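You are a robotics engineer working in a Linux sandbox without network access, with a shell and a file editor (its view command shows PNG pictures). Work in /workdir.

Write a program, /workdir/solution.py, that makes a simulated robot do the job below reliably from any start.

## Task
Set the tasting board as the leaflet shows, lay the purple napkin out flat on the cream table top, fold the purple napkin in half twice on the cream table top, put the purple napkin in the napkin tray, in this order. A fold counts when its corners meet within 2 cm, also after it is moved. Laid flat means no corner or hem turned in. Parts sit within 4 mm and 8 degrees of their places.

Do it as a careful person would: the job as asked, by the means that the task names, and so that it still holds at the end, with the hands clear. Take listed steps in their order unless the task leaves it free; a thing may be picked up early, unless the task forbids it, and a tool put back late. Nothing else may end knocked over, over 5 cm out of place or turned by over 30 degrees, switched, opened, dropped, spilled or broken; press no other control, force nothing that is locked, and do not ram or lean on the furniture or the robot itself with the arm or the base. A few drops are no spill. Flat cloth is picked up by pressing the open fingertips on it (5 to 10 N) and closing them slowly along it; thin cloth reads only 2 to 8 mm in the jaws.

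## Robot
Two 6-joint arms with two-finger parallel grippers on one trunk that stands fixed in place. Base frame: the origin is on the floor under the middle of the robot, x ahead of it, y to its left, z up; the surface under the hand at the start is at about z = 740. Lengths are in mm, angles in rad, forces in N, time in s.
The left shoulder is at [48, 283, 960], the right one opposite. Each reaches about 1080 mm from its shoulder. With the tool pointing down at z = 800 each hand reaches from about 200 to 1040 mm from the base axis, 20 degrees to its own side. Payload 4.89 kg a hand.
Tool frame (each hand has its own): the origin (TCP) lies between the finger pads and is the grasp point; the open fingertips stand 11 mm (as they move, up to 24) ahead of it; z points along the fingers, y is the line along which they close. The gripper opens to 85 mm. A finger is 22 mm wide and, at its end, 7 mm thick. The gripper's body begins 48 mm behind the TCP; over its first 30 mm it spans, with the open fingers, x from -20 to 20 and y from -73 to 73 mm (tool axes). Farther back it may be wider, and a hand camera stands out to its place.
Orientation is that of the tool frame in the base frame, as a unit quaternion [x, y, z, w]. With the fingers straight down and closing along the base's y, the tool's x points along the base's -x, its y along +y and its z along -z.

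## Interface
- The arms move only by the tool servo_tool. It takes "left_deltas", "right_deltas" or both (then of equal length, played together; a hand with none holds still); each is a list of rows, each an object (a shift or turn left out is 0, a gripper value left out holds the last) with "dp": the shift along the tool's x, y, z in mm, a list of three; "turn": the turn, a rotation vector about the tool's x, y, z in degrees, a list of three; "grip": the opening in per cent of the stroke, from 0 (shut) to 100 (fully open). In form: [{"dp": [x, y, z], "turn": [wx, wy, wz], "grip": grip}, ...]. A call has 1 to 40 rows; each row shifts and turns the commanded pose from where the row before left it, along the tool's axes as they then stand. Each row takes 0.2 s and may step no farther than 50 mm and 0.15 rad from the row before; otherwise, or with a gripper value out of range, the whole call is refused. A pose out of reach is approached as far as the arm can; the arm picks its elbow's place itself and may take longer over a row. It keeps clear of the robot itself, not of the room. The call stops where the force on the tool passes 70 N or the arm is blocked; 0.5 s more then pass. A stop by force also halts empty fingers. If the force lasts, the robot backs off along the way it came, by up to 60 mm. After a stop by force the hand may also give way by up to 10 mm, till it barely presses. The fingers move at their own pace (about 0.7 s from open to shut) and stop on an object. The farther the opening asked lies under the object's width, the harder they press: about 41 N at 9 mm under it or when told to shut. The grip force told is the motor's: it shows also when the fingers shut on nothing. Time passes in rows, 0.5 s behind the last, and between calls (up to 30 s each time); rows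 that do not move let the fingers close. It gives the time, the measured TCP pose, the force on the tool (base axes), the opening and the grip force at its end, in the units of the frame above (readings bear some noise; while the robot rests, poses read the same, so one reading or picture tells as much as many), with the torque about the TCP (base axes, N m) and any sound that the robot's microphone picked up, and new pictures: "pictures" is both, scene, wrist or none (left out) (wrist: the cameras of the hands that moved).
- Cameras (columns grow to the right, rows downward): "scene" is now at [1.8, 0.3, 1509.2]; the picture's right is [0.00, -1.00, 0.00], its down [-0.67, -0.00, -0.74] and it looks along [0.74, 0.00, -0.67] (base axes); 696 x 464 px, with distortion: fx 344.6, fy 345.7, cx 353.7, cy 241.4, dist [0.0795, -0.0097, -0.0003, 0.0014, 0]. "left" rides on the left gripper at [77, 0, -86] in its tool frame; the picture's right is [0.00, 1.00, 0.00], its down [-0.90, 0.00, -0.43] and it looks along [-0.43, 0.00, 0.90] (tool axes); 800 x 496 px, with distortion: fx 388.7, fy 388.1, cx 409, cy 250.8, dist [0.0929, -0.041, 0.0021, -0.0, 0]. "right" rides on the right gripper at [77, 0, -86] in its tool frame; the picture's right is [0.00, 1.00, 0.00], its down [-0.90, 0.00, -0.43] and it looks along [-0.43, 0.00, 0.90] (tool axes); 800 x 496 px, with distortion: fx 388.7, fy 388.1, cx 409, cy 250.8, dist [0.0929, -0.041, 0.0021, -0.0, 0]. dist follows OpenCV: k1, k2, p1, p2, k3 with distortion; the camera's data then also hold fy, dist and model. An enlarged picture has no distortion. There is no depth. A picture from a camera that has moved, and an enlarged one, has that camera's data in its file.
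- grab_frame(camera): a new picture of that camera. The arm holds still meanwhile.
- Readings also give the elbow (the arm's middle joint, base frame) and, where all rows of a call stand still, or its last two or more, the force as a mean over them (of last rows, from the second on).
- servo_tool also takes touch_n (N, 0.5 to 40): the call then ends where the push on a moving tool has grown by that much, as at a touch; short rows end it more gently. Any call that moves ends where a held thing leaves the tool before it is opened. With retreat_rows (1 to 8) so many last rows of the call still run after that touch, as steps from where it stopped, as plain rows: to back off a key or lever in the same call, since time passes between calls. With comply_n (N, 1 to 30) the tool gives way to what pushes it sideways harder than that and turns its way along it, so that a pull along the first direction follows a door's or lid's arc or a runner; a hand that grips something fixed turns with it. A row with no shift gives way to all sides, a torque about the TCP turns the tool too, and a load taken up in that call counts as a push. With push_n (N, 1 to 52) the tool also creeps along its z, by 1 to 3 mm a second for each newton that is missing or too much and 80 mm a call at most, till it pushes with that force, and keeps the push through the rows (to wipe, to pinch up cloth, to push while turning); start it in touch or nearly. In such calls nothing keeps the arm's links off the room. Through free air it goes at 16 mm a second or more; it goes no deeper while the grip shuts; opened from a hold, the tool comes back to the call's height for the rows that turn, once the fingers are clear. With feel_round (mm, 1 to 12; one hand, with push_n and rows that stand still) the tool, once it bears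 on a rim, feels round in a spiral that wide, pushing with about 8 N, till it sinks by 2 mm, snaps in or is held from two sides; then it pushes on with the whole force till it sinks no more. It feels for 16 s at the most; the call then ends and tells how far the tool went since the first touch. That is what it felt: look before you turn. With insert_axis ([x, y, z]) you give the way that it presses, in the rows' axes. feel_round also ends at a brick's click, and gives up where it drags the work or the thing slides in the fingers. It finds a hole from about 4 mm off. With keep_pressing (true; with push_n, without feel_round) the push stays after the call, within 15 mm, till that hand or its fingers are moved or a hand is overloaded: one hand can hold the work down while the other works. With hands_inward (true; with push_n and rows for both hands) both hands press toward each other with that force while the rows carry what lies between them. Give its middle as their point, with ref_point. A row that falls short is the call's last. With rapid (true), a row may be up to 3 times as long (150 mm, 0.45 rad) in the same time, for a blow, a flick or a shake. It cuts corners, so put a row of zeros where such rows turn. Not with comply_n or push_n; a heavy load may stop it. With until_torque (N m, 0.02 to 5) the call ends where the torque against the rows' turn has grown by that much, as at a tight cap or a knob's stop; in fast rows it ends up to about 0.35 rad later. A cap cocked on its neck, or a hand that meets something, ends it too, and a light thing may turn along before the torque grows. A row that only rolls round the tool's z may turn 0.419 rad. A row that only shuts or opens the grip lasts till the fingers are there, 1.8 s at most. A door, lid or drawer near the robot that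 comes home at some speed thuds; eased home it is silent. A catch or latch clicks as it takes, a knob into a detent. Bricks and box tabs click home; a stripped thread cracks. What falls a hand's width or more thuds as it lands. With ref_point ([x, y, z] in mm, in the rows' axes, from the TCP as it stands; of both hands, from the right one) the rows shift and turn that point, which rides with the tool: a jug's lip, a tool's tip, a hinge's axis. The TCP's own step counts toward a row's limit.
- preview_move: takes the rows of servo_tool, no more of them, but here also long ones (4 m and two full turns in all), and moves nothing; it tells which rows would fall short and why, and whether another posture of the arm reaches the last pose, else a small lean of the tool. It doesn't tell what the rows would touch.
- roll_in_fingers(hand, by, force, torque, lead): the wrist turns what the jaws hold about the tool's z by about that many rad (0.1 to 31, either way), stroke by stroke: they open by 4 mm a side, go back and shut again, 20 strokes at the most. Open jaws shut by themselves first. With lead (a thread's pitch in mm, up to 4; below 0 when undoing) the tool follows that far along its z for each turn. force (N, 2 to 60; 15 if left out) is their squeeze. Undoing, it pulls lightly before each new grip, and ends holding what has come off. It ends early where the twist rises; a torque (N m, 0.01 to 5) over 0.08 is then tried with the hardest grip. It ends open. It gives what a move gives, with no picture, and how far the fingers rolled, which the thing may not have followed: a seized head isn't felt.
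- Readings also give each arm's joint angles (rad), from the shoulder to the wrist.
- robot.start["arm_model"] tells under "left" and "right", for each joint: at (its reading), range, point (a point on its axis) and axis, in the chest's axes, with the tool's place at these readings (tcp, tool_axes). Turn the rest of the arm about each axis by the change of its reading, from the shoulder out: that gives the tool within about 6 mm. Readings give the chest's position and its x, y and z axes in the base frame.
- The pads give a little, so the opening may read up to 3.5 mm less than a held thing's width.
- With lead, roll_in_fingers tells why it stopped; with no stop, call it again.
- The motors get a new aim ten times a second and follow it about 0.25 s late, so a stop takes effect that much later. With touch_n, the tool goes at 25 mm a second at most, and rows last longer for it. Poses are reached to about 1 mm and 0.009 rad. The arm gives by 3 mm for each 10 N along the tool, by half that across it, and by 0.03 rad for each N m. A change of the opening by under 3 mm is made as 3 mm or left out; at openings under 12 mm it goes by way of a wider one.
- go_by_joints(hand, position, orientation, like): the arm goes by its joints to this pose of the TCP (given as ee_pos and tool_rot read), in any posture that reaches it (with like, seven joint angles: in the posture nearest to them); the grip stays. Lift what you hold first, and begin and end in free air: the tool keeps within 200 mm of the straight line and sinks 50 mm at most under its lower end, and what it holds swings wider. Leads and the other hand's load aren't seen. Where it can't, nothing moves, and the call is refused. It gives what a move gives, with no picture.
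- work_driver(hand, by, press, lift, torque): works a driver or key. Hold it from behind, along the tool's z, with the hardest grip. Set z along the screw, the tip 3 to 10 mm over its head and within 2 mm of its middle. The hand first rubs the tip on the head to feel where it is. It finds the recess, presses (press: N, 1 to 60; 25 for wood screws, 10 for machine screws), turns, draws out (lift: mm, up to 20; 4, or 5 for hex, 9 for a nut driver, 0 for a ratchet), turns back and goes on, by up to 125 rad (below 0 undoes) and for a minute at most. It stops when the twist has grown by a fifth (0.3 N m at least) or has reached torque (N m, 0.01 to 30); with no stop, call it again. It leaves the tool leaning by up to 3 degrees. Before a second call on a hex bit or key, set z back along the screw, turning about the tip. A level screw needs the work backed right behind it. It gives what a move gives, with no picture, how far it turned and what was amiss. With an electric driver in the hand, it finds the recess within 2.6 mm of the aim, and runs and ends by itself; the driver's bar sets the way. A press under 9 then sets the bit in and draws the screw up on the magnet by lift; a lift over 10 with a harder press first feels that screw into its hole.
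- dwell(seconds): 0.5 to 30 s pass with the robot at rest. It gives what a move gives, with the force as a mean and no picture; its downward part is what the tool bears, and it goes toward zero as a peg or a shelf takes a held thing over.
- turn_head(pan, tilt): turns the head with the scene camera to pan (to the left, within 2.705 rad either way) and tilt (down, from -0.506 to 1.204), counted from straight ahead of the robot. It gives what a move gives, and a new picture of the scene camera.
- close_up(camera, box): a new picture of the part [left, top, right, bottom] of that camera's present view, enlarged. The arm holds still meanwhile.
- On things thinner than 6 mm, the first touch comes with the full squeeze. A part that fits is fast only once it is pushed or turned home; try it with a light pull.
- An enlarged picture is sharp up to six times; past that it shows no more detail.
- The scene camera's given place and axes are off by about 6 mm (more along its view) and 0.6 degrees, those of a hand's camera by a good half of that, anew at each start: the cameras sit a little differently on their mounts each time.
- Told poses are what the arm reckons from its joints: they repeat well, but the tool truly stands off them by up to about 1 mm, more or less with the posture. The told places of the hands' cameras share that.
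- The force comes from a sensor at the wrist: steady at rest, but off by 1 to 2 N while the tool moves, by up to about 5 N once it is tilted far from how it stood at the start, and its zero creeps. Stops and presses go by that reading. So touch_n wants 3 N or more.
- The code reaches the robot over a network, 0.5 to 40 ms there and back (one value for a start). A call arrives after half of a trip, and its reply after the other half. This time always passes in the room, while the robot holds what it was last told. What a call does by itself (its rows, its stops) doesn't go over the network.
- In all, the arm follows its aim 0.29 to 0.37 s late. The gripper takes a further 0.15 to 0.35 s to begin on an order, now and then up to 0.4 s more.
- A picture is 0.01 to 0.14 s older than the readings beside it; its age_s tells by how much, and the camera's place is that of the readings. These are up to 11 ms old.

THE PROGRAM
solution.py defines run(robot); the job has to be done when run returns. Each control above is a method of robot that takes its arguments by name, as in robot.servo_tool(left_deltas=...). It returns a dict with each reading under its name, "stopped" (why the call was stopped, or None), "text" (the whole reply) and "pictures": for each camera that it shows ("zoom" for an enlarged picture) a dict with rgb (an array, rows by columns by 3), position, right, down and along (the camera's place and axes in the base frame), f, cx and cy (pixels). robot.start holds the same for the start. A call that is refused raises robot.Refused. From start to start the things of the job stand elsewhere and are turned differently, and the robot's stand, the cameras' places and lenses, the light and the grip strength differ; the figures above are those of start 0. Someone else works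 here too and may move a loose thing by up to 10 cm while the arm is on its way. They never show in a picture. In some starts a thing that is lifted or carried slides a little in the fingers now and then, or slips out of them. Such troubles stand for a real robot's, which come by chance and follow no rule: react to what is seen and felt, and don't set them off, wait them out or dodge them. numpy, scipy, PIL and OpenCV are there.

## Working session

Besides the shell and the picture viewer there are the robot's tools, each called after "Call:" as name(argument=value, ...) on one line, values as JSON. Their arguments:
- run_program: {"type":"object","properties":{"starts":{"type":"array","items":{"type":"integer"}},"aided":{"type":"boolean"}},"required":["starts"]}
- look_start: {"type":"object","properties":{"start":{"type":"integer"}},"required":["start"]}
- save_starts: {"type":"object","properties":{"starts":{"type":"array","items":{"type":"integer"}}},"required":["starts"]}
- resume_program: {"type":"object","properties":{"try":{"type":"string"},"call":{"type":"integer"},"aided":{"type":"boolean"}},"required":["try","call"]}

Start 0 reads:
time_s: 0.0
left_ee_pos: [678.3, 232.0, 1053.9]
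left_tool_rot: [0.001, 1.0, 0.0, 0.0]
left_force: [0.0, 0.0, 0.0]
left_torque: [0.0, 0.0, 0.0]
left_grip_width: 85.1
left_grasp_force: 0.0
left_joint angles: [0.086, 0.349, 0.0, 1.386, 1.735, 1.571, 0.084]
left_elbow: [204.0, 400.0, 1358.9]
right_ee_pos: [655.0, -398.1, 1067.7]
right_tool_rot: [0.0, 1.0, 0.0, 0.0]
right_force: [0.0, 0.0, 0.0]
right_torque: [0.0, 0.0, 0.0]
right_grip_width: 85.1
right_grasp_force: 0.1
right_joint angles: [-0.19, 0.222, 0.0, 1.515, 1.738, 1.571, -0.19]
right_elbow: [153.0, -431.1, 1375.0]
chest position: [0.0, 0.1, 960.2]
chest axes: [[1.0, -0.0004, 0.0], [0.0004, 1.0, 0.0], [0.0, 0.0, 1.0]]
head pan, tilt: [0.003, 0.737]
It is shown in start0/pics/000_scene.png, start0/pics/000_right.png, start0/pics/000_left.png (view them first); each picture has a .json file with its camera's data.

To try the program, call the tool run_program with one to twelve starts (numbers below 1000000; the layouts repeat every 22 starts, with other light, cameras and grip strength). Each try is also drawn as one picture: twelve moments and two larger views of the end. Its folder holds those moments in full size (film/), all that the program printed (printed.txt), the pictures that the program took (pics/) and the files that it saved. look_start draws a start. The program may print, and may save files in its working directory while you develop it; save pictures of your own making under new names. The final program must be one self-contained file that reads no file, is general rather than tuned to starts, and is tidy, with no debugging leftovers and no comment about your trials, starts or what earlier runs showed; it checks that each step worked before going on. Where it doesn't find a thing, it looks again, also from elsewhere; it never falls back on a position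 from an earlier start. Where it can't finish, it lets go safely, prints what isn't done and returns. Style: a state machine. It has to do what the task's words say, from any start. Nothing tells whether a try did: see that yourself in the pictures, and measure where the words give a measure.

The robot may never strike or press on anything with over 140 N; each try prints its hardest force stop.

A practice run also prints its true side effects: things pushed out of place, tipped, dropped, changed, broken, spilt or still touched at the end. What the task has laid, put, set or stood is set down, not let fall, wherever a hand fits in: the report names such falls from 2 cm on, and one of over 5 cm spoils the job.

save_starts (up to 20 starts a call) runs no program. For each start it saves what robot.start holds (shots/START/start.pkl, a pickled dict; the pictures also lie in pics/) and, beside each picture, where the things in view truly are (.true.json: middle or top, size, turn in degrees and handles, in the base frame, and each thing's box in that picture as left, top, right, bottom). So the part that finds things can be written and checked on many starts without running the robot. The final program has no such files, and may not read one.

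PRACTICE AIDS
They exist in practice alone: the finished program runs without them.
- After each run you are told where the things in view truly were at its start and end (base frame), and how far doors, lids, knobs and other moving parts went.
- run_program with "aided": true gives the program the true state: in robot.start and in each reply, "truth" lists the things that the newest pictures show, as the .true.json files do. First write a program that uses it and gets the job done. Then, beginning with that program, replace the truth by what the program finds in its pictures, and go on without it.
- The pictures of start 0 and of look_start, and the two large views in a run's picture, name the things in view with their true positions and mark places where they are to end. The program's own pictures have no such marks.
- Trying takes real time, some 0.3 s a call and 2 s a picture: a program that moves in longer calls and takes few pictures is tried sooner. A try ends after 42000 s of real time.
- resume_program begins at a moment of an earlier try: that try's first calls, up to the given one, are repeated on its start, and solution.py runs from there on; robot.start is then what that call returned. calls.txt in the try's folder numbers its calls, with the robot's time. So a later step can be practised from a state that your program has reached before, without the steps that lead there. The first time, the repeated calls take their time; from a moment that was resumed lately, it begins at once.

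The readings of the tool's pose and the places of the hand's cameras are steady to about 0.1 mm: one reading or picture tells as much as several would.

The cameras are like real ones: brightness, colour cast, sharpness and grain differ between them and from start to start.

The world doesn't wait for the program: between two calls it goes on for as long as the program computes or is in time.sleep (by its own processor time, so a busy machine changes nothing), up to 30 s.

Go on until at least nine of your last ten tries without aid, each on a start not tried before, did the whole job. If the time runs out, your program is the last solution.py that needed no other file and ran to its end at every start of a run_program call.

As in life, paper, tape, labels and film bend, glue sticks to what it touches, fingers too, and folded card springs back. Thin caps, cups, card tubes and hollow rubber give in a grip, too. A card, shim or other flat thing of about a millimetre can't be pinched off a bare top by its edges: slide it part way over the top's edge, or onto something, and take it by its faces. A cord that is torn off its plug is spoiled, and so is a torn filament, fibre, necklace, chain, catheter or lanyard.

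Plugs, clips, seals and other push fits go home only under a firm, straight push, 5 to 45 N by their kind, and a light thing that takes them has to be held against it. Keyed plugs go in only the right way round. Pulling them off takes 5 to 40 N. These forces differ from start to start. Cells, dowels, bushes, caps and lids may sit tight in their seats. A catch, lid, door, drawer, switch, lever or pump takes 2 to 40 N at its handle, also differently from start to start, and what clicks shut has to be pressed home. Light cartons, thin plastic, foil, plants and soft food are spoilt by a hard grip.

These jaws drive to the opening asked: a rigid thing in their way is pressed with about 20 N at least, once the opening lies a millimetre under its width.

```bash
cd /workdir; ls -laR . | head -50; cat start0/pics/*.json; nproc; free -g; python3 -V; pip list 2>/dev/null
```

```text
.:
total 16
drwxr-xr-x  4 agent agent 4096 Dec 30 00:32 .
drwxr-xr-x 22 root  root  4096 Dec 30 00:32 ..
drwxr-xr-x  2 agent agent 4096 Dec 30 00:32 pics
drwxr-xr-x  3 agent agent 4096 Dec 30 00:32 start0

./pics:
total 8
drwxr-xr-x 2 agent agent 4096 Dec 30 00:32 .
drwxr-xr-x 4 agent agent 4096 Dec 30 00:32 ..

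./start0:
total 12
drwxr-xr-x 3 agent agent 4096 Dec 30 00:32 .
drwxr-xr-x 4 agent agent 4096 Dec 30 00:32 ..
drwxr-xr-x 2 agent agent 4096 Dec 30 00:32 pics

./start0/pics:
total 1456
drwxr-xr-x 2 agent agent   4096 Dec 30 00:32 .
drwxr-xr-x 3 agent agent   4096 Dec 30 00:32 ..
-rw-r--r-- 1 agent agent    269 Jan  1  1970 000_left.json
-rw-r--r-- 1 agent agent 540372 Jan  1  1970 000_left.png
-rw-r--r-- 1 agent agent    271 Jan  1  1970 000_right.json
-rw-r--r-- 1 agent agent 511072 Jan  1  1970 000_right.png
-rw-r--r-- 1 agent agent    268 Jan  1  1970 000_scene.json
-rw-r--r-- 1 agent agent 414378 Jan  1  1970 000_scene.png
{"position": [601.5, 231.9, 1139.4], "right": [0.0018, 1.0, -0.0002], "down": [0.9016, -0.0017, 0.4325], "along": [0.4325, -0.001, -0.9016], "f": 388.7, "cx": 409.0, "cy": 250.8, "fy": 388.1, "dist": [0.0929, -0.041, 0.0021, -0.0, 0], "model": "radial", "age_s": 0.036}{"position": [578.6, -398.5, 1155.4], "right": [-0.0008, 1.0, -0.0006], "down": [0.9018, 0.0009, 0.4322], "along": [0.4322, -0.0002, -0.9018], "f": 388.7, "cx": 409.0, "cy": 250.8, "fy": 388.1, "dist": [0.0929, -0.041, 0.0021, -0.0, 0], "model": "radial", "age_s": 0.047}{"position": [1.8, 0.3, 1509.2], "right": [0.0034, -1.0, 0.0], "down": [-0.6711, -0.0023, -0.7414], "along": [0.7414, 0.0025, -0.6711], "f": 344.6, "cx": 353.7, "cy": 241.4, "fy": 345.7, "dist": [0.0795, -0.0097, -0.0003, 0.0014, 0], "model": "radial", "age_s": 0.036}2
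               total        used        free      shared  buff/cache   available
Mem:               3           0           3           0           0           3
Swap:              0           0           0
Python 3.13.15
```

View /workdir/start0/pics/000_scene.png

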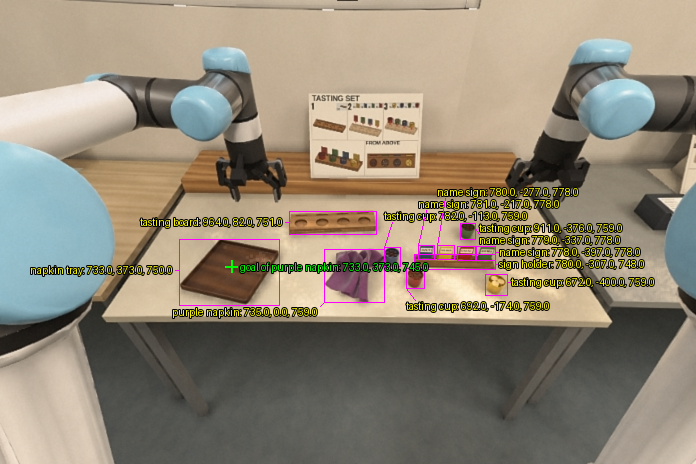

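View /workdir/start0/pics/000_left.png

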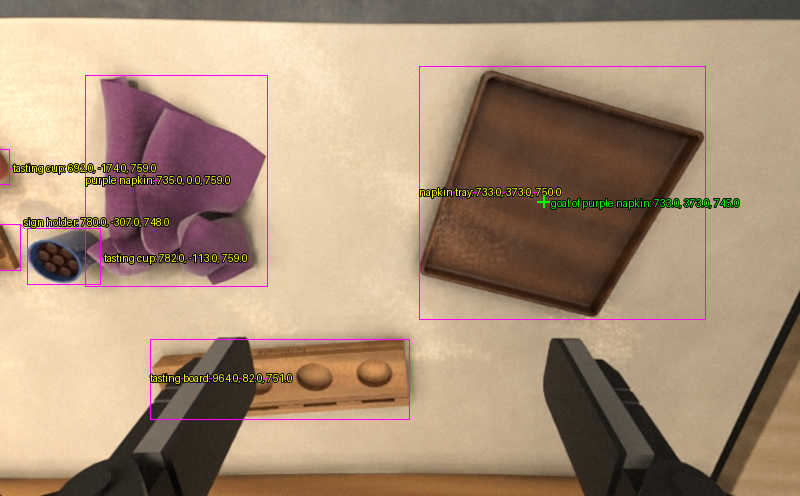

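View /workdir/start0/pics/000_right.png

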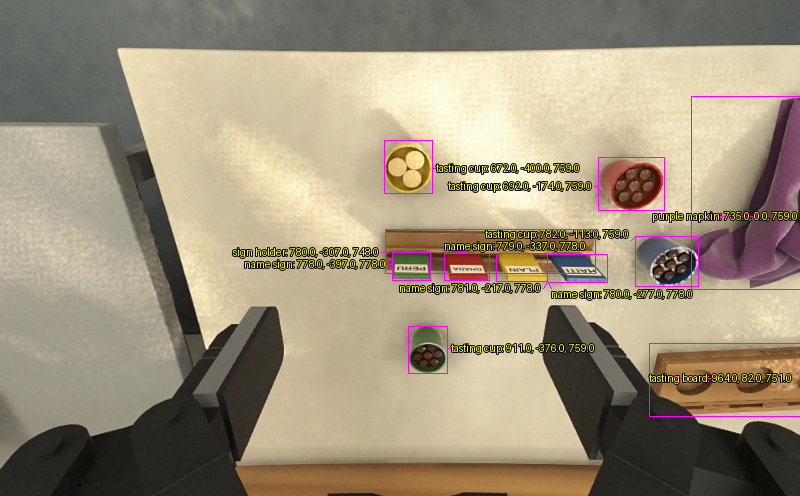

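Call:
save_starts(starts=[0,1,2,3,4,5,6,7,8,9,10,11,12,13,14,15,16,17,18,19])

```text
shots/0: start.pkl, pics/000_scene.true.json, pics/000_right.true.json, pics/000_left.true.json
shots/1: start.pkl, pics/000_scene.true.json, pics/000_right.true.json, pics/000_left.true.json
shots/2: start.pkl, pics/000_scene.true.json, pics/000_right.true.json, pics/000_left.true.json
shots/3: start.pkl, pics/000_scene.true.json, pics/000_right.true.json, pics/000_left.true.json
shots/4: start.pkl, pics/000_scene.true.json, pics/000_right.true.json, pics/000_left.true.json
shots/5: start.pkl, pics/000_scene.true.json, pics/000_right.true.json, pics/000_left.true.json
shots/6: start.pkl, pics/000_scene.true.json, pics/000_right.true.json, pics/000_left.true.json
shots/7: start.pkl, pics/000_scene.true.json, pics/000_right.true.json, pics/000_left.true.json
shots/8: start.pkl, pics/000_scene.true.json, pics/000_right.true.json, pics/000_left.true.json
shots/9: start.pkl, pics/000_scene.true.json, pics/000_right.true.json, pics/000_left.true.json
shots/10: start.pkl, pics/000_scene.true.json, pics/000_right.true.json, pics/000_left.true.json
shots/11: start.pkl, pics/000_scene.true.json, pics/000_right.true.json, pics/000_left.true.json
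shots/12: start.pkl, pics/000_scene.true.json, pics/000_right.true.json, pics/000_left.true.json
shots/13: start.pkl, pics/000_scene.true.json, pics/000_right.true.json, pics/000_left.true.json
shots/14: start.pkl, pics/000_scene.true.json, pics/000_right.true.json, pics/000_left.true.json
shots/15: start.pkl, pics/000_scene.true.json, pics/000_right.true.json, pics/000_left.true.json
shots/16: start.pkl, pics/000_scene.true.json, pics/000_right.true.json, pics/000_left.true.json
shots/17: start.pkl, pics/000_scene.true.json, pics/000_right.true.json, pics/000_left.true.json
shots/18: start.pkl, pics/000_scene.true.json, pics/000_right.true.json, pics/000_left.true.json
shots/19: start.pkl, pics/000_scene.true.json, pics/000_right.true.json, pics/000_left.true.json
```

```bash
cd /workdir; python3 -c "
import numpy, scipy, cv2, PIL; print(numpy.__version__, scipy.__version__, cv2.__version__, PIL.__version__)
"; python3 -c "import matplotlib; print(matplotlib.__version__)"; python3 -c "import sklearn"; python3 -c "import skimage"; which gcc g++; ls -R shots | head -30
```

```text
2.3.5 1.16.1 4.12.0 12.3.0
shots:
0
1
10
11
12
13
14
15
16
17
18
19
2
3
4
5
6
7
8
9

shots/0:
pics
start.pkl

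shots/0/pics:
000_left.json
000_left.png
000_left.true.jsonTraceback (most recent call last):
  File "<string>", line 1, in <module>
    import matplotlib; print(matplotlib.__version__)
    ^^^^^^^^^^^^^^^^^
ModuleNotFoundError: No module named 'matplotlib'
Traceback (most recent call last):
  File "<string>", line 1, in <module>
    import sklearn
ModuleNotFoundError: No module named 'sklearn'
Traceback (most recent call last):
  File "<string>", line 1, in <module>
    import skimage
ModuleNotFoundError: No module named 'skimage'
which: no gcc in (/usr/local/sbin:/usr/local/bin:/usr/sbin:/usr/bin:/sbin:/bin)
which: no g++ in (/usr/local/sbin:/usr/local/bin:/usr/sbin:/usr/bin:/sbin:/bin)
```

```bash
cd /workdir; cat shots/0/pics/000_scene.true.json; echo; python3 -c "
import pickle
d=pickle.load(open('shots/0/start.pkl','rb'))
for k,v in d.items():
    if k=='pictures':
        for c,p in v.items(): print(c,{a:(b if a!='rgb' else b.shape) for a,b in p.items()})
    else: print(k,':',v)
"
python3 -c "
import cv2,numpy as np
for g in range(5):
    ims=[cv2.imread(f'shots/{i}/pics/000_scene.png') for i in range(g*4,g*4+4)]
    cv2.imwrite(f'pics/sc{g}.png',np.vstack([np.hstack(ims[:2]),np.hstack(ims[2:])]))
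"
```

```text
{"time_s": 0.0, "things": [{"name": "tasting board", "centre": [964.0, 82.0, 751.0], "size": [300.0, 90.0, 22.0], "yaw": -86.0, "tilt": 0, "foot_top_z": [740.0, 762.0], "box": [289, 211, 376, 234]}, {"name": "tasting cup", "centre": [692.0, -174.0, 759.0], "size": [48.0, 48.0, 38.0], "yaw": 87.0, "tilt": 0, "foot_top_z": [740.0, 778.0], "box": [406, 268, 424, 288]}, {"name": "name sign", "centre": [779.0, -337.0, 778.0], "size": [40.0, 5.0, 60.0], "yaw": -91.0, "tilt": 0, "foot_top_z": [748.0, 808.0], "box": [457, 246, 475, 260]}, {"name": "tasting cup", "centre": [911.0, -376.0, 759.0], "size": [48.0, 48.0, 38.0], "yaw": 99.0, "tilt": 0, "foot_top_z": [740.0, 778.0], "box": [460, 223, 475, 239]}, {"name": "name sign", "centre": [778.0, -397.0, 778.0], "size": [40.0, 5.0, 60.0], "yaw": -91.0, "tilt": 0, "foot_top_z": [748.0, 808.0], "box": [476, 246, 495, 260]}, {"name": "tasting cup", "centre": [782.0, -113.0, 759.0], "size": [48.0, 48.0, 38.0], "yaw": -113.0, "tilt": 0, "foot_top_z": [740.0, 778.0], "box": [384, 247, 400, 266]}, {"name": "name sign", "centre": [781.0, -217.0, 778.0], "size": [40.0, 5.0, 60.0], "yaw": -91.0, "tilt": 0, "foot_top_z": [748.0, 808.0], "box": [418, 245, 434, 259]}, {"name": "tasting cup", "centre": [672.0, -400.0, 759.0], "size": [48.0, 48.0, 38.0], "yaw": -98.0, "tilt": 0, "foot_top_z": [740.0, 778.0], "box": [485, 274, 507, 295]}, {"name": "name sign", "centre": [780.0, -277.0, 778.0], "size": [40.0, 5.0, 60.0], "yaw": -91.0, "tilt": 0, "foot_top_z": [748.0, 808.0], "box": [437, 245, 454, 259]}, {"name": "purple napkin", "centre": [735.0, 0.0, 759.0], "corners": [[776.0, -88.0, 757.0], [820.0, 37.0, 741.0], [683.0, 93.0, 741.0], [618.0, -38.0, 741.0]], "top_z": 805.0, "own_corners": [[830.0, 10.0, 741.0], [753.0, -41.0, 741.0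], [618.0, -38.0, 741.0], [683.0, 93.0, 741.0]], "lies_open": 0.25, "box": [324, 249, 384, 302]}, {"name": "cream table top", "top": [860.0, 0.0, 740.0], "size": [1320.0, 560.0], "yaw": -90.0}, {"name": "napkin tray", "top": [733.0, 373.0, 745.0], "size": [200.0, 200.0], "yaw": -105.0}, {"name": "napkin tray", "centre": [733.0, 373.0, 750.0], "size": [210.0, 210.0, 20.0], "yaw": -105.0, "tilt": 0, "foot_top_z": [740.0, 760.0], "box": [179, 239, 279, 305]}, {"name": "sign holder", "centre": [780.0, -307.0, 748.0], "size": [240.0, 50.0, 16.0], "yaw": -91.0, "tilt": 0, "foot_top_z": [740.0, 756.0], "box": [414, 254, 495, 269]}]}
stopped : None
text : time_s: 0.0
left_ee_pos: [678.3, 232.0, 1053.9]
left_tool_rot: [0.001, 1.0, 0.0, 0.0]
left_force: [0.0, 0.0, 0.0]
left_torque: [0.0, 0.0, 0.0]
left_grip_width: 85.1
left_grasp_force: 0.0
left_joint angles: [0.086, 0.349, 0.0, 1.386, 1.735, 1.571, 0.084]
left_elbow: [204.0, 400.0, 1358.9]
right_ee_pos: [655.0, -398.1, 1067.7]
right_tool_rot: [0.0, 1.0, 0.0, 0.0]
right_force: [0.0, 0.0, 0.0]
right_torque: [0.0, 0.0, 0.0]
right_grip_width: 85.1
right_grasp_force: 0.1
right_joint angles: [-0.19, 0.222, 0.0, 1.515, 1.738, 1.571, -0.19]
right_elbow: [153.0, -431.1, 1375.0]
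chest position: [0.0, 0.1, 960.2]
chest axes: [[1.0, -0.0004, 0.0], [0.0004, 1.0, 0.0], [0.0, 0.0, 1.0]]
head pan, tilt: [0.003, 0.737]
time_s : 0.0
left_ee_pos : [678.3, 232.0, 1053.9]
left_tool_rot : [0.001, 1.0, 0.0, 0.0]
left_force : [0.0, 0.0, 0.0]
left_torque : [0.0, 0.0, 0.0]
left_grip_width : 85.1
left_grasp_force : 0.0
left_joint angles : [0.086, 0.349, 0.0, 1.386, 1.735, 1.571, 0.084]
left_elbow : [204.0, 400.0, 1358.9]
right_ee_pos : [655.0, -398.1, 1067.7]
right_tool_rot : [0.0, 1.0, 0.0, 0.0]
right_force : [0.0, 0.0, 0.0]
right_torque : [0.0, 0.0, 0.0]
right_grip_width : 85.1
right_grasp_force : 0.1
right_joint angles : [-0.19, 0.222, 0.0, 1.515, 1.738, 1.571, -0.19]
right_elbow : [153.0, -431.1, 1375.0]
chest position : [0.0, 0.1, 960.2]
chest axes : [[1.0, -0.0004, 0.0], [0.0004, 1.0, 0.0], [0.0, 0.0, 1.0]]
head pan, tilt : [0.003, 0.737]
scene {'position': array([1.8000e+00, 3.0000e-01, 1.5092e+03]), 'right': array([ 0.0034, -1.    ,  0.    ]), 'down': array([-0.6711, -0.0023, -0.7414]), 'along': array([ 0.7414,  0.0025, -0.6711]), 'f': 344.6, 'cx': 353.7, 'cy': 241.4, 'fy': 345.7, 'dist': array([ 0.0795, -0.0097, -0.0003,  0.0014,  0.    ]), 'model': 'radial', 'age_s': 0.036, 'rgb': (464, 696, 3)}
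right {'position': array([ 578.6, -398.5, 1155.4]), 'right': array([-8.e-04,  1.e+00, -6.e-04]), 'down': array([9.018e-01, 9.000e-04, 4.322e-01]), 'along': array([ 4.322e-01, -2.000e-04, -9.018e-01]), 'f': 388.7, 'cx': 409.0, 'cy': 250.8, 'fy': 388.1, 'dist': array([ 0.0929, -0.041 ,  0.0021, -0.    ,  0.    ]), 'model': 'radial', 'age_s': 0.047, 'rgb': (496, 800, 3)}
left {'position': array([ 601.5,  231.9, 1139.4]), 'right': array([ 1.8e-03,  1.0e+00, -2.0e-04]), 'down': array([ 0.9016, -0.0017,  0.4325]), 'along': array([ 0.4325, -0.001 , -0.9016]), 'f': 388.7, 'cx': 409.0, 'cy': 250.8, 'fy': 388.1, 'dist': array([ 0.0929, -0.041 ,  0.0021, -0.    ,  0.    ]), 'model': 'radial', 'age_s': 0.036, 'rgb': (496, 800, 3)}
arm_model : {'left': {'at': [0.08604, 0.34837, 0.0, 1.38562, 1.73468, 1.57115, 0.08447], 'range': [[-2.96706, 2.96706], [-1.65806, 1.95477], [0.0, 0.0], [0.03491, 2.86234], [-1.15192, 4.76475], [-2.96706, 2.96706], [-3.05433, 3.05433]], 'point': [[60.0, 420.0, 0.0], [48.1, 282.5, 0.0], [48.1, 282.5, 0.0], [203.9, 400.6, 399.5], [589.3, 367.3, 335.8], [578.4, 240.8, 335.8], [678.1, 232.2, 235.9]], 'axis': [[0.0, 0.0, -1.0], [0.086, 0.9963, 0.0], [0.0, 0.0, 0.0], [0.086, 0.9963, 0.0], [-0.086, -0.9963, 0.0], [0.9963, -0.086, 0.0008], [-0.0008, -0.0003, 1.0]], 'slides': [False, False, False, False, False, False, False], 'tcp': [678.2, 232.2, 93.8], 'tool_axes': [[-1.0, 0.0015, -0.0008], [0.0015, 1.0, 0.0003], [0.0008, 0.0003, -1.0]]}, 'right': {'at': [-0.18954, 0.22218, 0.0, 1.51477, 1.73765, 1.57132, -0.19042], 'range': [[-2.96706, 2.96706], [-1.65806, 1.95477], [0.0, 0.0], [0.03491, 2.86234], [-1.15192, 4.76475], [-2.96706, 2.96706], [-3.05433, 3.05433]], 'point': [[60.0, -420.0, 0.0], [86.0, -284.5, 0.0], [86.0, -284.5, 0.0], [153.3, -430.8, 414.6], [532.9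, -503.6, 349.7], [556.9, -378.8, 349.7], [655.1, -397.7, 249.8]], 'axis': [[0.0, 0.0, 1.0], [0.1883, 0.9821, 0.0], [0.0, 0.0, 0.0], [0.1883, 0.9821, 0.0], [-0.1883, -0.9821, 0.0], [-0.9821, 0.1883, -0.0007], [0.0006, -0.0007, -1.0]], 'slides': [False, False, False, False, False, False, False], 'tcp': [655.2, -397.8, 107.8], 'tool_axes': [[-1.0, -0.0009, -0.0006], [-0.0009, 1.0, -0.0007], [0.0006, -0.0007, -1.0]]}}
```

View /workdir/pics/sc0.png

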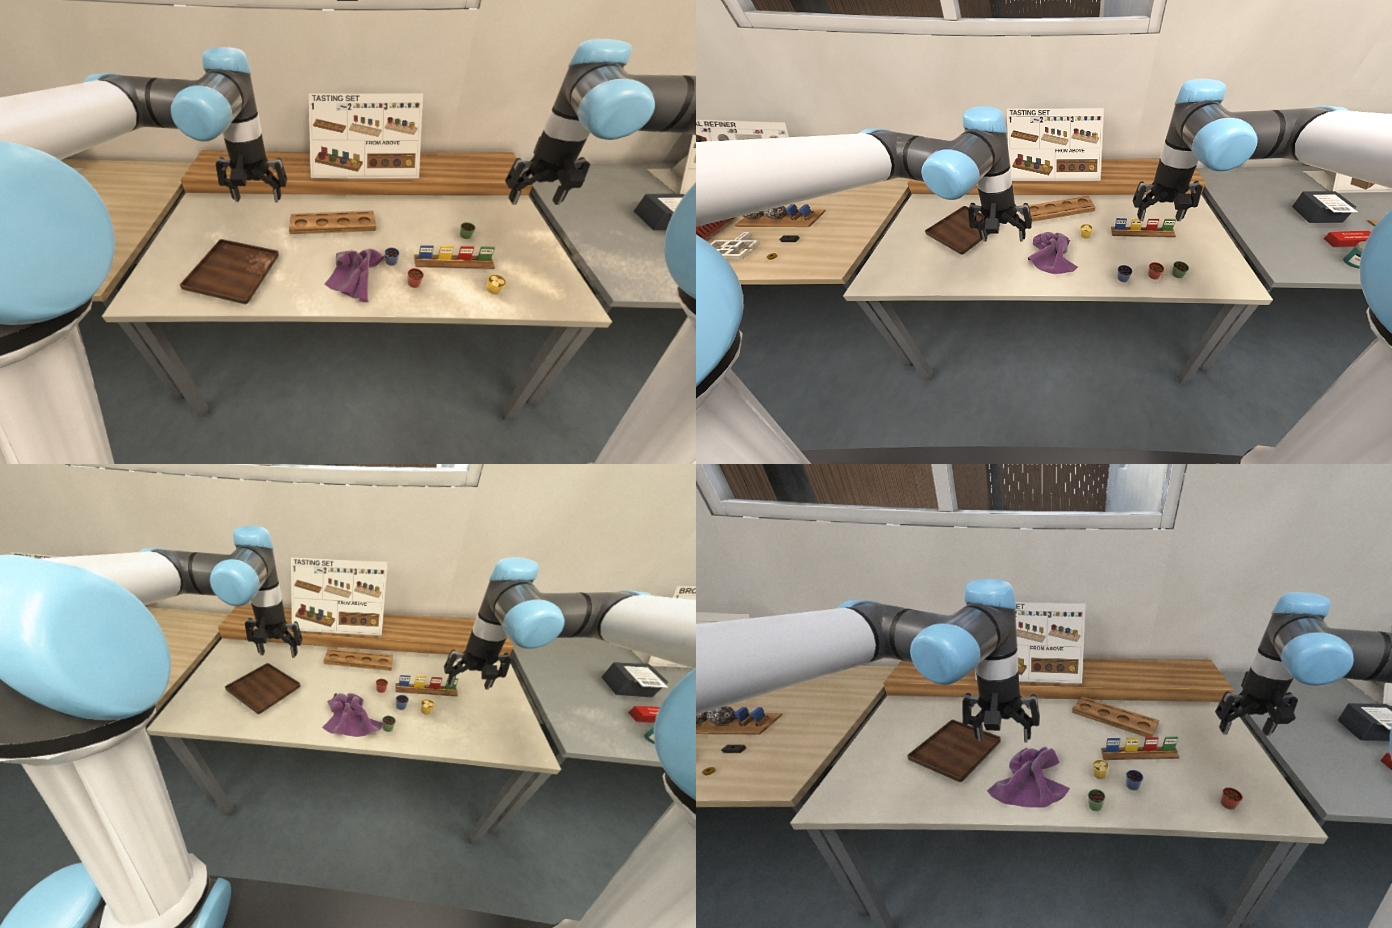

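```bash
cd /workdir; python3 -c "
import json,pickle
for i in range(20):
    t=json.load(open(f'shots/{i}/pics/000_scene.true.json'))['things']
    d=pickle.load(open(f'shots/{i}/start.pkl','rb'))
    print('--',i,d['left_ee_pos'],d['right_ee_pos'],d['pictures']['scene']['position'],d['head pan, tilt'], d['chest position'])
    for x in t:
        if x['name']=='name sign': continue
        if 'centre' in x and 'size' in x: print('  ',x['name'],x['centre'],x['size'],x['yaw'])
        elif 'corners' in x: print('  ',x['name'],x['centre'],x['own_corners'],x['top_z'],x['lies_open'])
        elif x['name']!='napkin tray': print('  ',x)
"
python3 -c "
import cv2,numpy as np
ims=[]
for i in range(20):
    im=cv2.imread(f'shots/{i}/pics/000_scene.png')
    ims.append(im[60:380,60:660])
for g in range(2):
    a=ims[4+g*8:12+g*8]+[ims[0]*0]
    cv2.imwrite(f'pics/sc{g}.png',np.vstack([np.hstack(a[k*3:k*3+3]) for k in range(3)]))
"
```

```text
-- 0 [678.3, 232.0, 1053.9] [655.0, -398.1, 1067.7] [1.8000e+00 3.0000e-01 1.5092e+03] [0.003, 0.737] [0.0, 0.1, 960.2]
   tasting board [964.0, 82.0, 751.0] [300.0, 90.0, 22.0] -86.0
   tasting cup [692.0, -174.0, 759.0] [48.0, 48.0, 38.0] 87.0
   tasting cup [911.0, -376.0, 759.0] [48.0, 48.0, 38.0] 99.0
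   tasting cup [782.0, -113.0, 759.0] [48.0, 48.0, 38.0] -113.0
   tasting cup [672.0, -400.0, 759.0] [48.0, 48.0, 38.0] -98.0
   purple napkin [735.0, 0.0, 759.0] [[830.0, 10.0, 741.0], [753.0, -41.0, 741.0], [618.0, -38.0, 741.0], [683.0, 93.0, 741.0]] 805.0 0.25
   {'name': 'cream table top', 'top': [860.0, 0.0, 740.0], 'size': [1320.0, 560.0], 'yaw': -90.0}
   napkin tray [733.0, 373.0, 750.0] [210.0, 210.0, 20.0] -105.0
   sign holder [780.0, -307.0, 748.0] [240.0, 50.0, 16.0] -91.0
-- 1 [545.8, 127.2, 1017.6] [595.4, -269.8, 1042.7] [1.5000e+00 2.2000e+00 1.5087e+03] [0.024, 0.742] [0.0, 0.2, 959.8]
   tasting board [1029.0, -21.0, 751.0] [300.0, 90.0, 22.0] 105.0
   tasting cup [662.0, -340.0, 759.0] [48.0, 48.0, 38.0] -173.0
   tasting cup [668.0, -421.0, 759.0] [48.0, 48.0, 38.0] 156.0
   tasting cup [648.0, -235.0, 759.0] [48.0, 48.0, 38.0] -85.0
   tasting cup [866.0, -125.0, 759.0] [48.0, 48.0, 38.0] -130.0
   purple napkin [777.0, 8.0, 758.0] [[879.0, 35.0, 742.0], [839.0, -47.0, 741.0], [695.0, -86.0, 742.0], [753.0, 86.0, 741.0]] 799.0 0.31
   {'name': 'cream table top', 'top': [860.0, 0.0, 740.0], 'size': [1320.0, 560.0], 'yaw': -90.0}
   sign holder [884.0, -349.0, 748.0] [240.0, 50.0, 16.0] -92.0
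-- 2 [666.7, 296.1, 1031.9] [622.7, -238.1, 1006.3] [-6.0000e-01  9.8000e+00  1.5057e+03] [0.115, 0.777] [0.1, 0.2, 959.9]
   tasting board [1052.0, 94.0, 751.0] [300.0, 90.0, 22.0] -93.0
   tasting cup [873.0, -14.0, 759.0] [48.0, 48.0, 38.0] -152.0
   tasting cup [673.0, -46.0, 759.0] [48.0, 48.0, 38.0] 126.0
   tasting cup [786.0, -93.0, 759.0] [48.0, 48.0, 38.0] -19.0
   tasting cup [773.0, -185.0, 759.0] [48.0, 48.0, 38.0] 141.0
   purple napkin [727.0, 98.0, 757.0] [[817.0, 158.0, 753.0], [791.0, 76.0, 741.0], [691.0, -29.0, 747.0], [646.0, 185.0, 741.0]] 799.0 0.35
   {'name': 'cream table top', 'top': [860.0, 100.0, 740.0], 'size': [1320.0, 560.0], 'yaw': -90.0}
   napkin tray [823.0, 453.0, 750.0] [210.0, 210.0, 20.0] -124.0
   sign holder [890.0, -192.0, 748.0] [240.0, 50.0, 16.0] -89.0
-- 3 [549.7, 108.6, 1055.9] [650.0, -429.9, 1005.3] [6.8000e+00 1.5000e+00 1.5201e+03] [0.016, 0.614] [0.1, 0.1, 959.9]
   tasting board [1030.0, -213.0, 751.0] [300.0, 90.0, 22.0] -118.0
   tasting cup [659.0, -472.0, 759.0] [48.0, 48.0, 38.0] -136.0
   tasting cup [637.0, -111.0, 759.0] [48.0, 48.0, 38.0] 147.0
   tasting cup [713.0, -226.0, 759.0] [48.0, 48.0, 38.0] -52.0
   tasting cup [752.0, -134.0, 759.0] [48.0, 48.0, 38.0] 81.0
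   purple napkin [746.0, 70.0, 755.0] [[863.0, 95.0, 741.0], [825.0, -7.0, 741.0], [693.0, -44.0, 742.0], [678.0, 195.0, 741.0]] 803.0 0.4
   {'name': 'cream table top', 'top': [860.0, 0.0, 740.0], 'size': [1320.0, 560.0], 'yaw': -90.0}
   sign holder [845.0, -270.0, 748.0] [240.0, 50.0, 16.0] -86.0
-- 4 [556.1, 71.3, 1058.8] [511.2, -313.5, 1008.8] [-4.0000e-01 -1.0100e+01  1.5061e+03] [-0.117, 0.771] [0.1, -0.1, 959.9]
   tasting board [1003.0, -290.0, 751.0] [300.0, 90.0, 22.0] -88.0
   tasting cup [716.0, -538.0, 759.0] [48.0, 48.0, 38.0] 114.0
   tasting cup [652.0, -435.0, 759.0] [48.0, 48.0, 38.0] -103.0
   tasting cup [658.0, -325.0, 759.0] [48.0, 48.0, 38.0] 165.0
   tasting cup [774.0, -452.0, 759.0] [48.0, 48.0, 38.0] -94.0
   purple napkin [786.0, -32.0, 755.0] [[884.0, -25.0, 741.0], [816.0, -87.0, 741.0], [703.0, -108.0, 742.0], [730.0, 69.0, 741.0]] 798.0 0.31
   {'name': 'cream table top', 'top': [860.0, -100.0, 740.0], 'size': [1320.0, 560.0], 'yaw': -90.0}
   sign holder [866.0, -301.0, 748.0] [240.0, 50.0, 16.0] -103.0
   napkin tray [828.0, 239.0, 750.0] [210.0, 210.0, 20.0] -73.0
-- 5 [696.2, 241.7, 1024.1] [614.5, -453.7, 1024.8] [ 1.6000e+00 -1.4000e+00  1.5087e+03] [-0.016, 0.742] [0.1, -0.0, 959.9]
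   tasting board [1029.0, -13.0, 751.0] [300.0, 90.0, 22.0] -79.0
   tasting cup [943.0, -224.0, 759.0] [48.0, 48.0, 38.0] 177.0
   tasting cup [643.0, -440.0, 759.0] [48.0, 48.0, 38.0] -88.0
   tasting cup [958.0, -390.0, 759.0] [48.0, 48.0, 38.0] -88.0
   tasting cup [771.0, -445.0, 759.0] [48.0, 48.0, 38.0] -95.0
   purple napkin [777.0, -42.0, 758.0] [[879.0, -15.0, 742.0], [839.0, -97.0, 741.0], [694.0, -136.0, 742.0], [753.0, 36.0, 741.0]] 799.0 0.31
   {'name': 'cream table top', 'top': [860.0, -50.0, 740.0], 'size': [1320.0, 560.0], 'yaw': -90.0}
   napkin tray [824.0, 329.0, 750.0] [210.0, 210.0, 20.0] -61.0
   sign holder [880.0, -396.0, 748.0] [240.0, 50.0, 16.0] -93.0
-- 6 [545.8, 128.1, 1040.2] [615.6, -352.1, 1088.1] [1.5000e+00 6.0000e-01 1.5086e+03] [0.007, 0.744] [-0.0, -0.3, 960.1]
   tasting board [987.0, 12.0, 751.0] [300.0, 90.0, 22.0] 108.0
   tasting cup [649.0, -273.0, 759.0] [48.0, 48.0, 38.0] -159.0
   tasting cup [935.0, -286.0, 759.0] [48.0, 48.0, 38.0] 161.0
   tasting cup [786.0, -479.0, 759.0] [48.0, 48.0, 38.0] -9.0
   tasting cup [675.0, -393.0, 759.0] [48.0, 48.0, 38.0] -30.0
   purple napkin [777.0, 8.0, 758.0] [[879.0, 36.0, 742.0], [839.0, -47.0, 741.0], [695.0, -86.0, 742.0], [753.0, 86.0, 741.0]] 799.0 0.31
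   {'name': 'cream table top', 'top': [860.0, 0.0, 740.0], 'size': [1320.0, 560.0], 'yaw': -90.0}
   napkin tray [770.0, 266.0, 750.0] [210.0, 210.0, 20.0] -88.0
   sign holder [812.0, -263.0, 748.0] [240.0, 50.0, 16.0] -102.0
-- 7 [661.3, 169.9, 1010.7] [655.4, -331.6, 1011.0] [1.700e+00 1.500e+00 1.509e+03] [0.017, 0.737] [-0.0, 0.2, 960.0]
   tasting board [1024.0, -8.0, 751.0] [300.0, 90.0, 22.0] -54.0
   tasting cup [769.0, -105.0, 759.0] [48.0, 48.0, 38.0] -159.0
   tasting cup [667.0, -350.0, 759.0] [48.0, 48.0, 38.0] -86.0
   tasting cup [655.0, -147.0, 759.0] [48.0, 48.0, 38.0] -9.0
   tasting cup [957.0, -247.0, 759.0] [48.0, 48.0, 38.0] -99.0
   purple napkin [723.0, 50.0, 756.0] [[827.0, 63.0, 741.0], [764.0, 2.0, 741.0], [590.0, -2.0, 743.0], [734.0, 124.0, 741.0]] 794.0 0.3
   {'name': 'cream table top', 'top': [860.0, 0.0, 740.0], 'size': [1320.0, 560.0], 'yaw': -90.0}
   sign holder [837.0, -326.0, 748.0] [240.0, 50.0, 16.0] -71.0
   napkin tray [836.0, 340.0, 750.0] [210.0, 210.0, 20.0] -52.0
-- 8 [593.5, 277.9, 1085.5] [695.1, -373.9, 1054.9] [   1.7    2.9 1509.1] [0.033, 0.737] [0.0, -0.2, 960.1]
   tasting board [1014.0, 13.0, 751.0] [300.0, 90.0, 22.0] -69.0
   tasting cup [658.0, -371.0, 759.0] [48.0, 48.0, 38.0] -75.0
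   tasting cup [766.0, -132.0, 759.0] [48.0, 48.0, 38.0] -9.0
   tasting cup [687.0, -181.0, 759.0] [48.0, 48.0, 38.0] 56.0
   tasting cup [766.0, -216.0, 759.0] [48.0, 48.0, 38.0] -157.0
   purple napkin [777.0, 58.0, 758.0] [[879.0, 85.0, 742.0], [839.0, 3.0, 741.0], [695.0, -36.0, 742.0], [753.0, 136.0, 741.0]] 799.0 0.31
   {'name': 'cream table top', 'top': [860.0, 50.0, 740.0], 'size': [1320.0, 560.0], 'yaw': -90.0}
   sign holder [924.0, -294.0, 748.0] [240.0, 50.0, 16.0] -61.0
-- 9 [547.6, 120.0, 1061.6] [590.4, -367.7, 1026.2] [1.8000e+00 5.0000e-01 1.5092e+03] [0.005, 0.735] [0.1, 0.1, 960.0]
   tasting board [1016.0, -36.0, 751.0] [300.0, 90.0, 22.0] -67.0
   tasting cup [671.0, -293.0, 759.0] [48.0, 48.0, 38.0] 175.0
   tasting cup [819.0, -491.0, 759.0] [48.0, 48.0, 38.0] 145.0
   tasting cup [746.0, -106.0, 759.0] [48.0, 48.0, 38.0] 21.0
   tasting cup [636.0, -205.0, 759.0] [48.0, 48.0, 38.0] 145.0
   purple napkin [739.0, 30.0, 757.0] [[842.0, 32.0, 741.0], [804.0, -56.0, 741.0], [675.0, -64.0, 741.0], [722.0, 136.0, 741.0]] 801.0 0.33
   {'name': 'cream table top', 'top': [860.0, 0.0, 740.0], 'size': [1320.0, 560.0], 'yaw': -90.0}
   sign holder [852.0, -295.0, 748.0] [240.0, 50.0, 16.0] -91.0
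-- 10 [620.8, 324.5, 1086.9] [520.0, -209.0, 1073.3] [   4.6    7.  1515.6] [0.077, 0.663] [0.1, -0.0, 960.0]
   tasting board [1023.0, 138.0, 751.0] [300.0, 90.0, 22.0] 54.0
   tasting cup [692.0, -72.0, 759.0] [48.0, 48.0, 38.0] 108.0
   tasting cup [827.0, -272.0, 759.0] [48.0, 48.0, 38.0] -45.0
   tasting cup [742.0, -307.0, 759.0] [48.0, 48.0, 38.0] 55.0
   tasting cup [630.0, -210.0, 759.0] [48.0, 48.0, 38.0] -139.0
   purple napkin [740.0, 140.0, 757.0] [[829.0, 178.0, 742.0], [781.0, 100.0, 741.0], [634.0, 57.0, 748.0], [749.0, 230.0, 741.0]] 793.0 0.31
   {'name': 'cream table top', 'top': [860.0, 100.0, 740.0], 'size': [1320.0, 560.0], 'yaw': -90.0}
   napkin tray [781.0, 441.0, 750.0] [210.0, 210.0, 20.0] -99.0
-- 11 [532.5, 174.8, 1044.1] [380.7, -625.5, 1001.8] [9.0000e-01 2.3000e+00 1.5075e+03] [0.026, 0.756] [0.1, 0.2, 960.1]
   tasting board [1008.0, -17.0, 751.0] [300.0, 90.0, 22.0] -98.0
   tasting cup [742.0, -352.0, 759.0] [48.0, 48.0, 38.0] -160.0
   tasting cup [693.0, -167.0, 759.0] [48.0, 48.0, 38.0] 79.0
   tasting cup [808.0, -91.0, 759.0] [48.0, 48.0, 38.0] -180.0
   tasting cup [717.0, -84.0, 759.0] [48.0, 48.0, 38.0] 49.0
   purple napkin [777.0, 58.0, 758.0] [[879.0, 85.0, 742.0], [839.0, 3.0, 741.0], [695.0, -36.0, 742.0], [753.0, 136.0, 741.0]] 799.0 0.31
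   {'name': 'cream table top', 'top': [860.0, 50.0, 740.0], 'size': [1320.0, 560.0], 'yaw': -90.0}
-- 12 [654.3, 106.6, 986.3] [558.3, -317.2, 1042.2] [ 3.0000e+00 -1.5000e+00  1.5117e+03] [-0.017, 0.709] [-0.0, 0.1, 960.0]
   tasting board [1044.0, -137.0, 751.0] [300.0, 90.0, 22.0] 77.0
   tasting cup [705.0, -243.0, 759.0] [48.0, 48.0, 38.0] -142.0
   tasting cup [917.0, -185.0, 759.0] [48.0, 48.0, 38.0] 108.0
   tasting cup [719.0, -159.0, 759.0] [48.0, 48.0, 38.0] 113.0
   tasting cup [721.0, -476.0, 759.0] [48.0, 48.0, 38.0] -8.0
   purple napkin [777.0, -42.0, 758.0] [[879.0, -14.0, 742.0], [839.0, -97.0, 741.0], [695.0, -136.0, 742.0], [753.0, 36.0, 741.0]] 799.0 0.31
   {'name': 'cream table top', 'top': [860.0, -50.0, 740.0], 'size': [1320.0, 560.0], 'yaw': -90.0}
   napkin tray [888.0, 277.0, 750.0] [210.0, 210.0, 20.0] -85.0
   sign holder [870.0, -355.0, 748.0] [240.0, 50.0, 16.0] -90.0
-- 13 [549.2, 108.1, 1072.3] [536.4, -380.3, 1009.8] [ 1.0000e+00 -6.0000e-01  1.5075e+03] [-0.007, 0.756] [0.2, 0.1, 960.0]
   tasting board [1016.0, -67.0, 751.0] [300.0, 90.0, 22.0] -96.0
   tasting cup [806.0, -200.0, 759.0] [48.0, 48.0, 38.0] -154.0
   tasting cup [659.0, -249.0, 759.0] [48.0, 48.0, 38.0] 161.0
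   tasting cup [649.0, -419.0, 759.0] [48.0, 48.0, 38.0] -93.0
   tasting cup [671.0, -502.0, 759.0] [48.0, 48.0, 38.0] -20.0
   purple napkin [777.0, -42.0, 758.0] [[879.0, -14.0, 742.0], [839.0, -97.0, 741.0], [695.0, -136.0, 742.0], [753.0, 36.0, 741.0]] 799.0 0.31
   {'name': 'cream table top', 'top': [860.0, -50.0, 740.0], 'size': [1320.0, 560.0], 'yaw': -90.0}
   sign holder [804.0, -369.0, 748.0] [240.0, 50.0, 16.0] -88.0
-- 14 [590.7, 164.9, 1038.8] [579.1, -304.2, 982.7] [ 7.000e-01 -1.100e+00  1.507e+03] [-0.014, 0.761] [0.1, 0.1, 959.9]
   tasting board [995.0, -42.0, 751.0] [300.0, 90.0, 22.0] -85.0
   tasting cup [822.0, -194.0, 759.0] [48.0, 48.0, 38.0] 52.0
   tasting cup [743.0, -331.0, 759.0] [48.0, 48.0, 38.0] -102.0
   tasting cup [609.0, -205.0, 759.0] [48.0, 48.0, 38.0] -104.0
   tasting cup [601.0, -294.0, 759.0] [48.0, 48.0, 38.0] -113.0
   purple napkin [717.0, 61.0, 756.0] [[819.0, 75.0, 742.0], [795.0, -11.0, 741.0], [583.0, 0.0, 742.0], [756.0, 127.0, 748.0]] 792.0 0.31
   {'name': 'cream table top', 'top': [860.0, 0.0, 740.0], 'size': [1320.0, 560.0], 'yaw': -90.0}
   sign holder [928.0, -341.0, 748.0] [240.0, 50.0, 16.0] -85.0
   napkin tray [861.0, 334.0, 750.0] [210.0, 210.0, 20.0] -127.0
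-- 15 [642.5, 280.5, 1061.4] [532.0, -175.8, 1064.5] [1.5000e+00 7.8000e+00 1.5092e+03] [0.089, 0.735] [-0.0, -0.1, 960.0]
   tasting board [1045.0, 36.0, 751.0] [300.0, 90.0, 22.0] 64.0
   tasting cup [754.0, -139.0, 759.0] [48.0, 48.0, 38.0] 94.0
   tasting cup [809.0, -25.0, 759.0] [48.0, 48.0, 38.0] -21.0
   tasting cup [692.0, -32.0, 759.0] [48.0, 48.0, 38.0] 6.0
   tasting cup [623.0, -151.0, 759.0] [48.0, 48.0, 38.0] -86.0
   purple napkin [744.0, 123.0, 757.0] [[837.0, 169.0, 741.0], [811.0, 80.0, 740.0], [713.0, 22.0, 749.0], [675.0, 204.0, 741.0]] 791.0 0.3
   {'name': 'cream table top', 'top': [860.0, 100.0, 740.0], 'size': [1320.0, 560.0], 'yaw': -90.0}
   napkin tray [887.0, 339.0, 750.0] [210.0, 210.0, 20.0] -86.0
-- 16 [601.5, 200.2, 986.5] [670.0, -266.4, 1016.9] [ 2.1000e+00 -3.0000e-01  1.5096e+03] [-0.003, 0.731] [0.1, -0.1, 959.8]
   tasting board [988.0, -48.0, 751.0] [300.0, 90.0, 22.0] -77.0
   tasting cup [707.0, -255.0, 759.0] [48.0, 48.0, 38.0] 15.0
   tasting cup [683.0, -125.0, 759.0] [48.0, 48.0, 38.0] -91.0
   tasting cup [745.0, -386.0, 759.0] [48.0, 48.0, 38.0] -113.0
   tasting cup [904.0, -521.0, 759.0] [48.0, 48.0, 38.0] -121.0
   purple napkin [777.0, 8.0, 758.0] [[879.0, 35.0, 742.0], [839.0, -47.0, 741.0], [695.0, -86.0, 742.0], [753.0, 86.0, 741.0]] 799.0 0.31
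   {'name': 'cream table top', 'top': [860.0, 0.0, 740.0], 'size': [1320.0, 560.0], 'yaw': -90.0}
   sign holder [869.0, -279.0, 748.0] [240.0, 50.0, 16.0] -91.0
   napkin tray [846.0, 360.0, 750.0] [210.0, 210.0, 20.0] -55.0
-- 17 [648.5, 258.8, 1051.6] [706.1, -388.2, 980.8] [-8.0000e-01 -4.1000e+00  1.5046e+03] [-0.049, 0.789] [-0.1, 0.0, 960.0]
   tasting board [1011.0, -95.0, 751.0] [300.0, 90.0, 22.0] 77.0
   tasting cup [771.0, -143.0, 759.0] [48.0, 48.0, 38.0] 41.0
   tasting cup [661.0, -147.0, 759.0] [48.0, 48.0, 38.0] -89.0
   tasting cup [695.0, -418.0, 759.0] [48.0, 48.0, 38.0] -67.0
   tasting cup [656.0, -278.0, 759.0] [48.0, 48.0, 38.0] 145.0
   purple napkin [732.0, 56.0, 756.0] [[836.0, 76.0, 741.0], [828.0, -16.0, 741.0], [683.0, -28.0, 742.0], [718.0, 160.0, 741.0]] 802.0 0.35
   {'name': 'cream table top', 'top': [860.0, 0.0, 740.0], 'size': [1320.0, 560.0], 'yaw': -90.0}
   sign holder [867.0, -345.0, 748.0] [240.0, 50.0, 16.0] -96.0
   napkin tray [768.0, 345.0, 750.0] [210.0, 210.0, 20.0] -82.0
-- 18 [550.9, 104.0, 1060.8] [364.6, -653.9, 993.4] [   1.8   -4.5 1509.2] [-0.052, 0.735] [0.1, 0.1, 960.0]
   tasting board [1002.0, -54.0, 751.0] [300.0, 90.0, 22.0] -88.0
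   tasting cup [661.0, -323.0, 759.0] [48.0, 48.0, 38.0] 17.0
   tasting cup [636.0, -431.0, 759.0] [48.0, 48.0, 38.0] -101.0
   tasting cup [956.0, -336.0, 759.0] [48.0, 48.0, 38.0] 129.0
   tasting cup [897.0, -416.0, 759.0] [48.0, 48.0, 38.0] -164.0
   purple napkin [777.0, -42.0, 758.0] [[879.0, -15.0, 742.0], [839.0, -97.0, 741.0], [694.0, -136.0, 742.0], [753.0, 36.0, 741.0]] 799.0 0.31
   {'name': 'cream table top', 'top': [860.0, -50.0, 740.0], 'size': [1320.0, 560.0], 'yaw': -90.0}
   napkin tray [730.0, 236.0, 750.0] [210.0, 210.0, 20.0] -80.0
-- 19 [524.7, 197.0, 1021.1] [643.0, -378.2, 1046.2] [7.0000e-01 3.0000e-01 1.5071e+03] [0.003, 0.759] [-0.1, 0.2, 960.0]
   tasting board [1013.0, 81.0, 751.0] [300.0, 90.0, 22.0] 77.0
   tasting cup [641.0, -87.0, 759.0] [48.0, 48.0, 38.0] 6.0
   tasting cup [648.0, -347.0, 759.0] [48.0, 48.0, 38.0] 148.0
   tasting cup [724.0, -169.0, 759.0] [48.0, 48.0, 38.0] 164.0
   tasting cup [689.0, -477.0, 759.0] [48.0, 48.0, 38.0] -98.0
   purple napkin [745.0, 53.0, 762.0] [[834.0, 43.0, 741.0], [758.0, -2.0, 741.0], [656.0, 9.0, 741.0], [704.0, 153.0, 741.0]] 809.0 0.23
   {'name': 'cream table top', 'top': [860.0, 0.0, 740.0], 'size': [1320.0, 560.0], 'yaw': -90.0}
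   napkin tray [742.0, 340.0, 750.0] [210.0, 210.0, 20.0] -65.0
   sign holder [916.0, -294.0, 748.0] [240.0, 50.0, 16.0] -101.0
```

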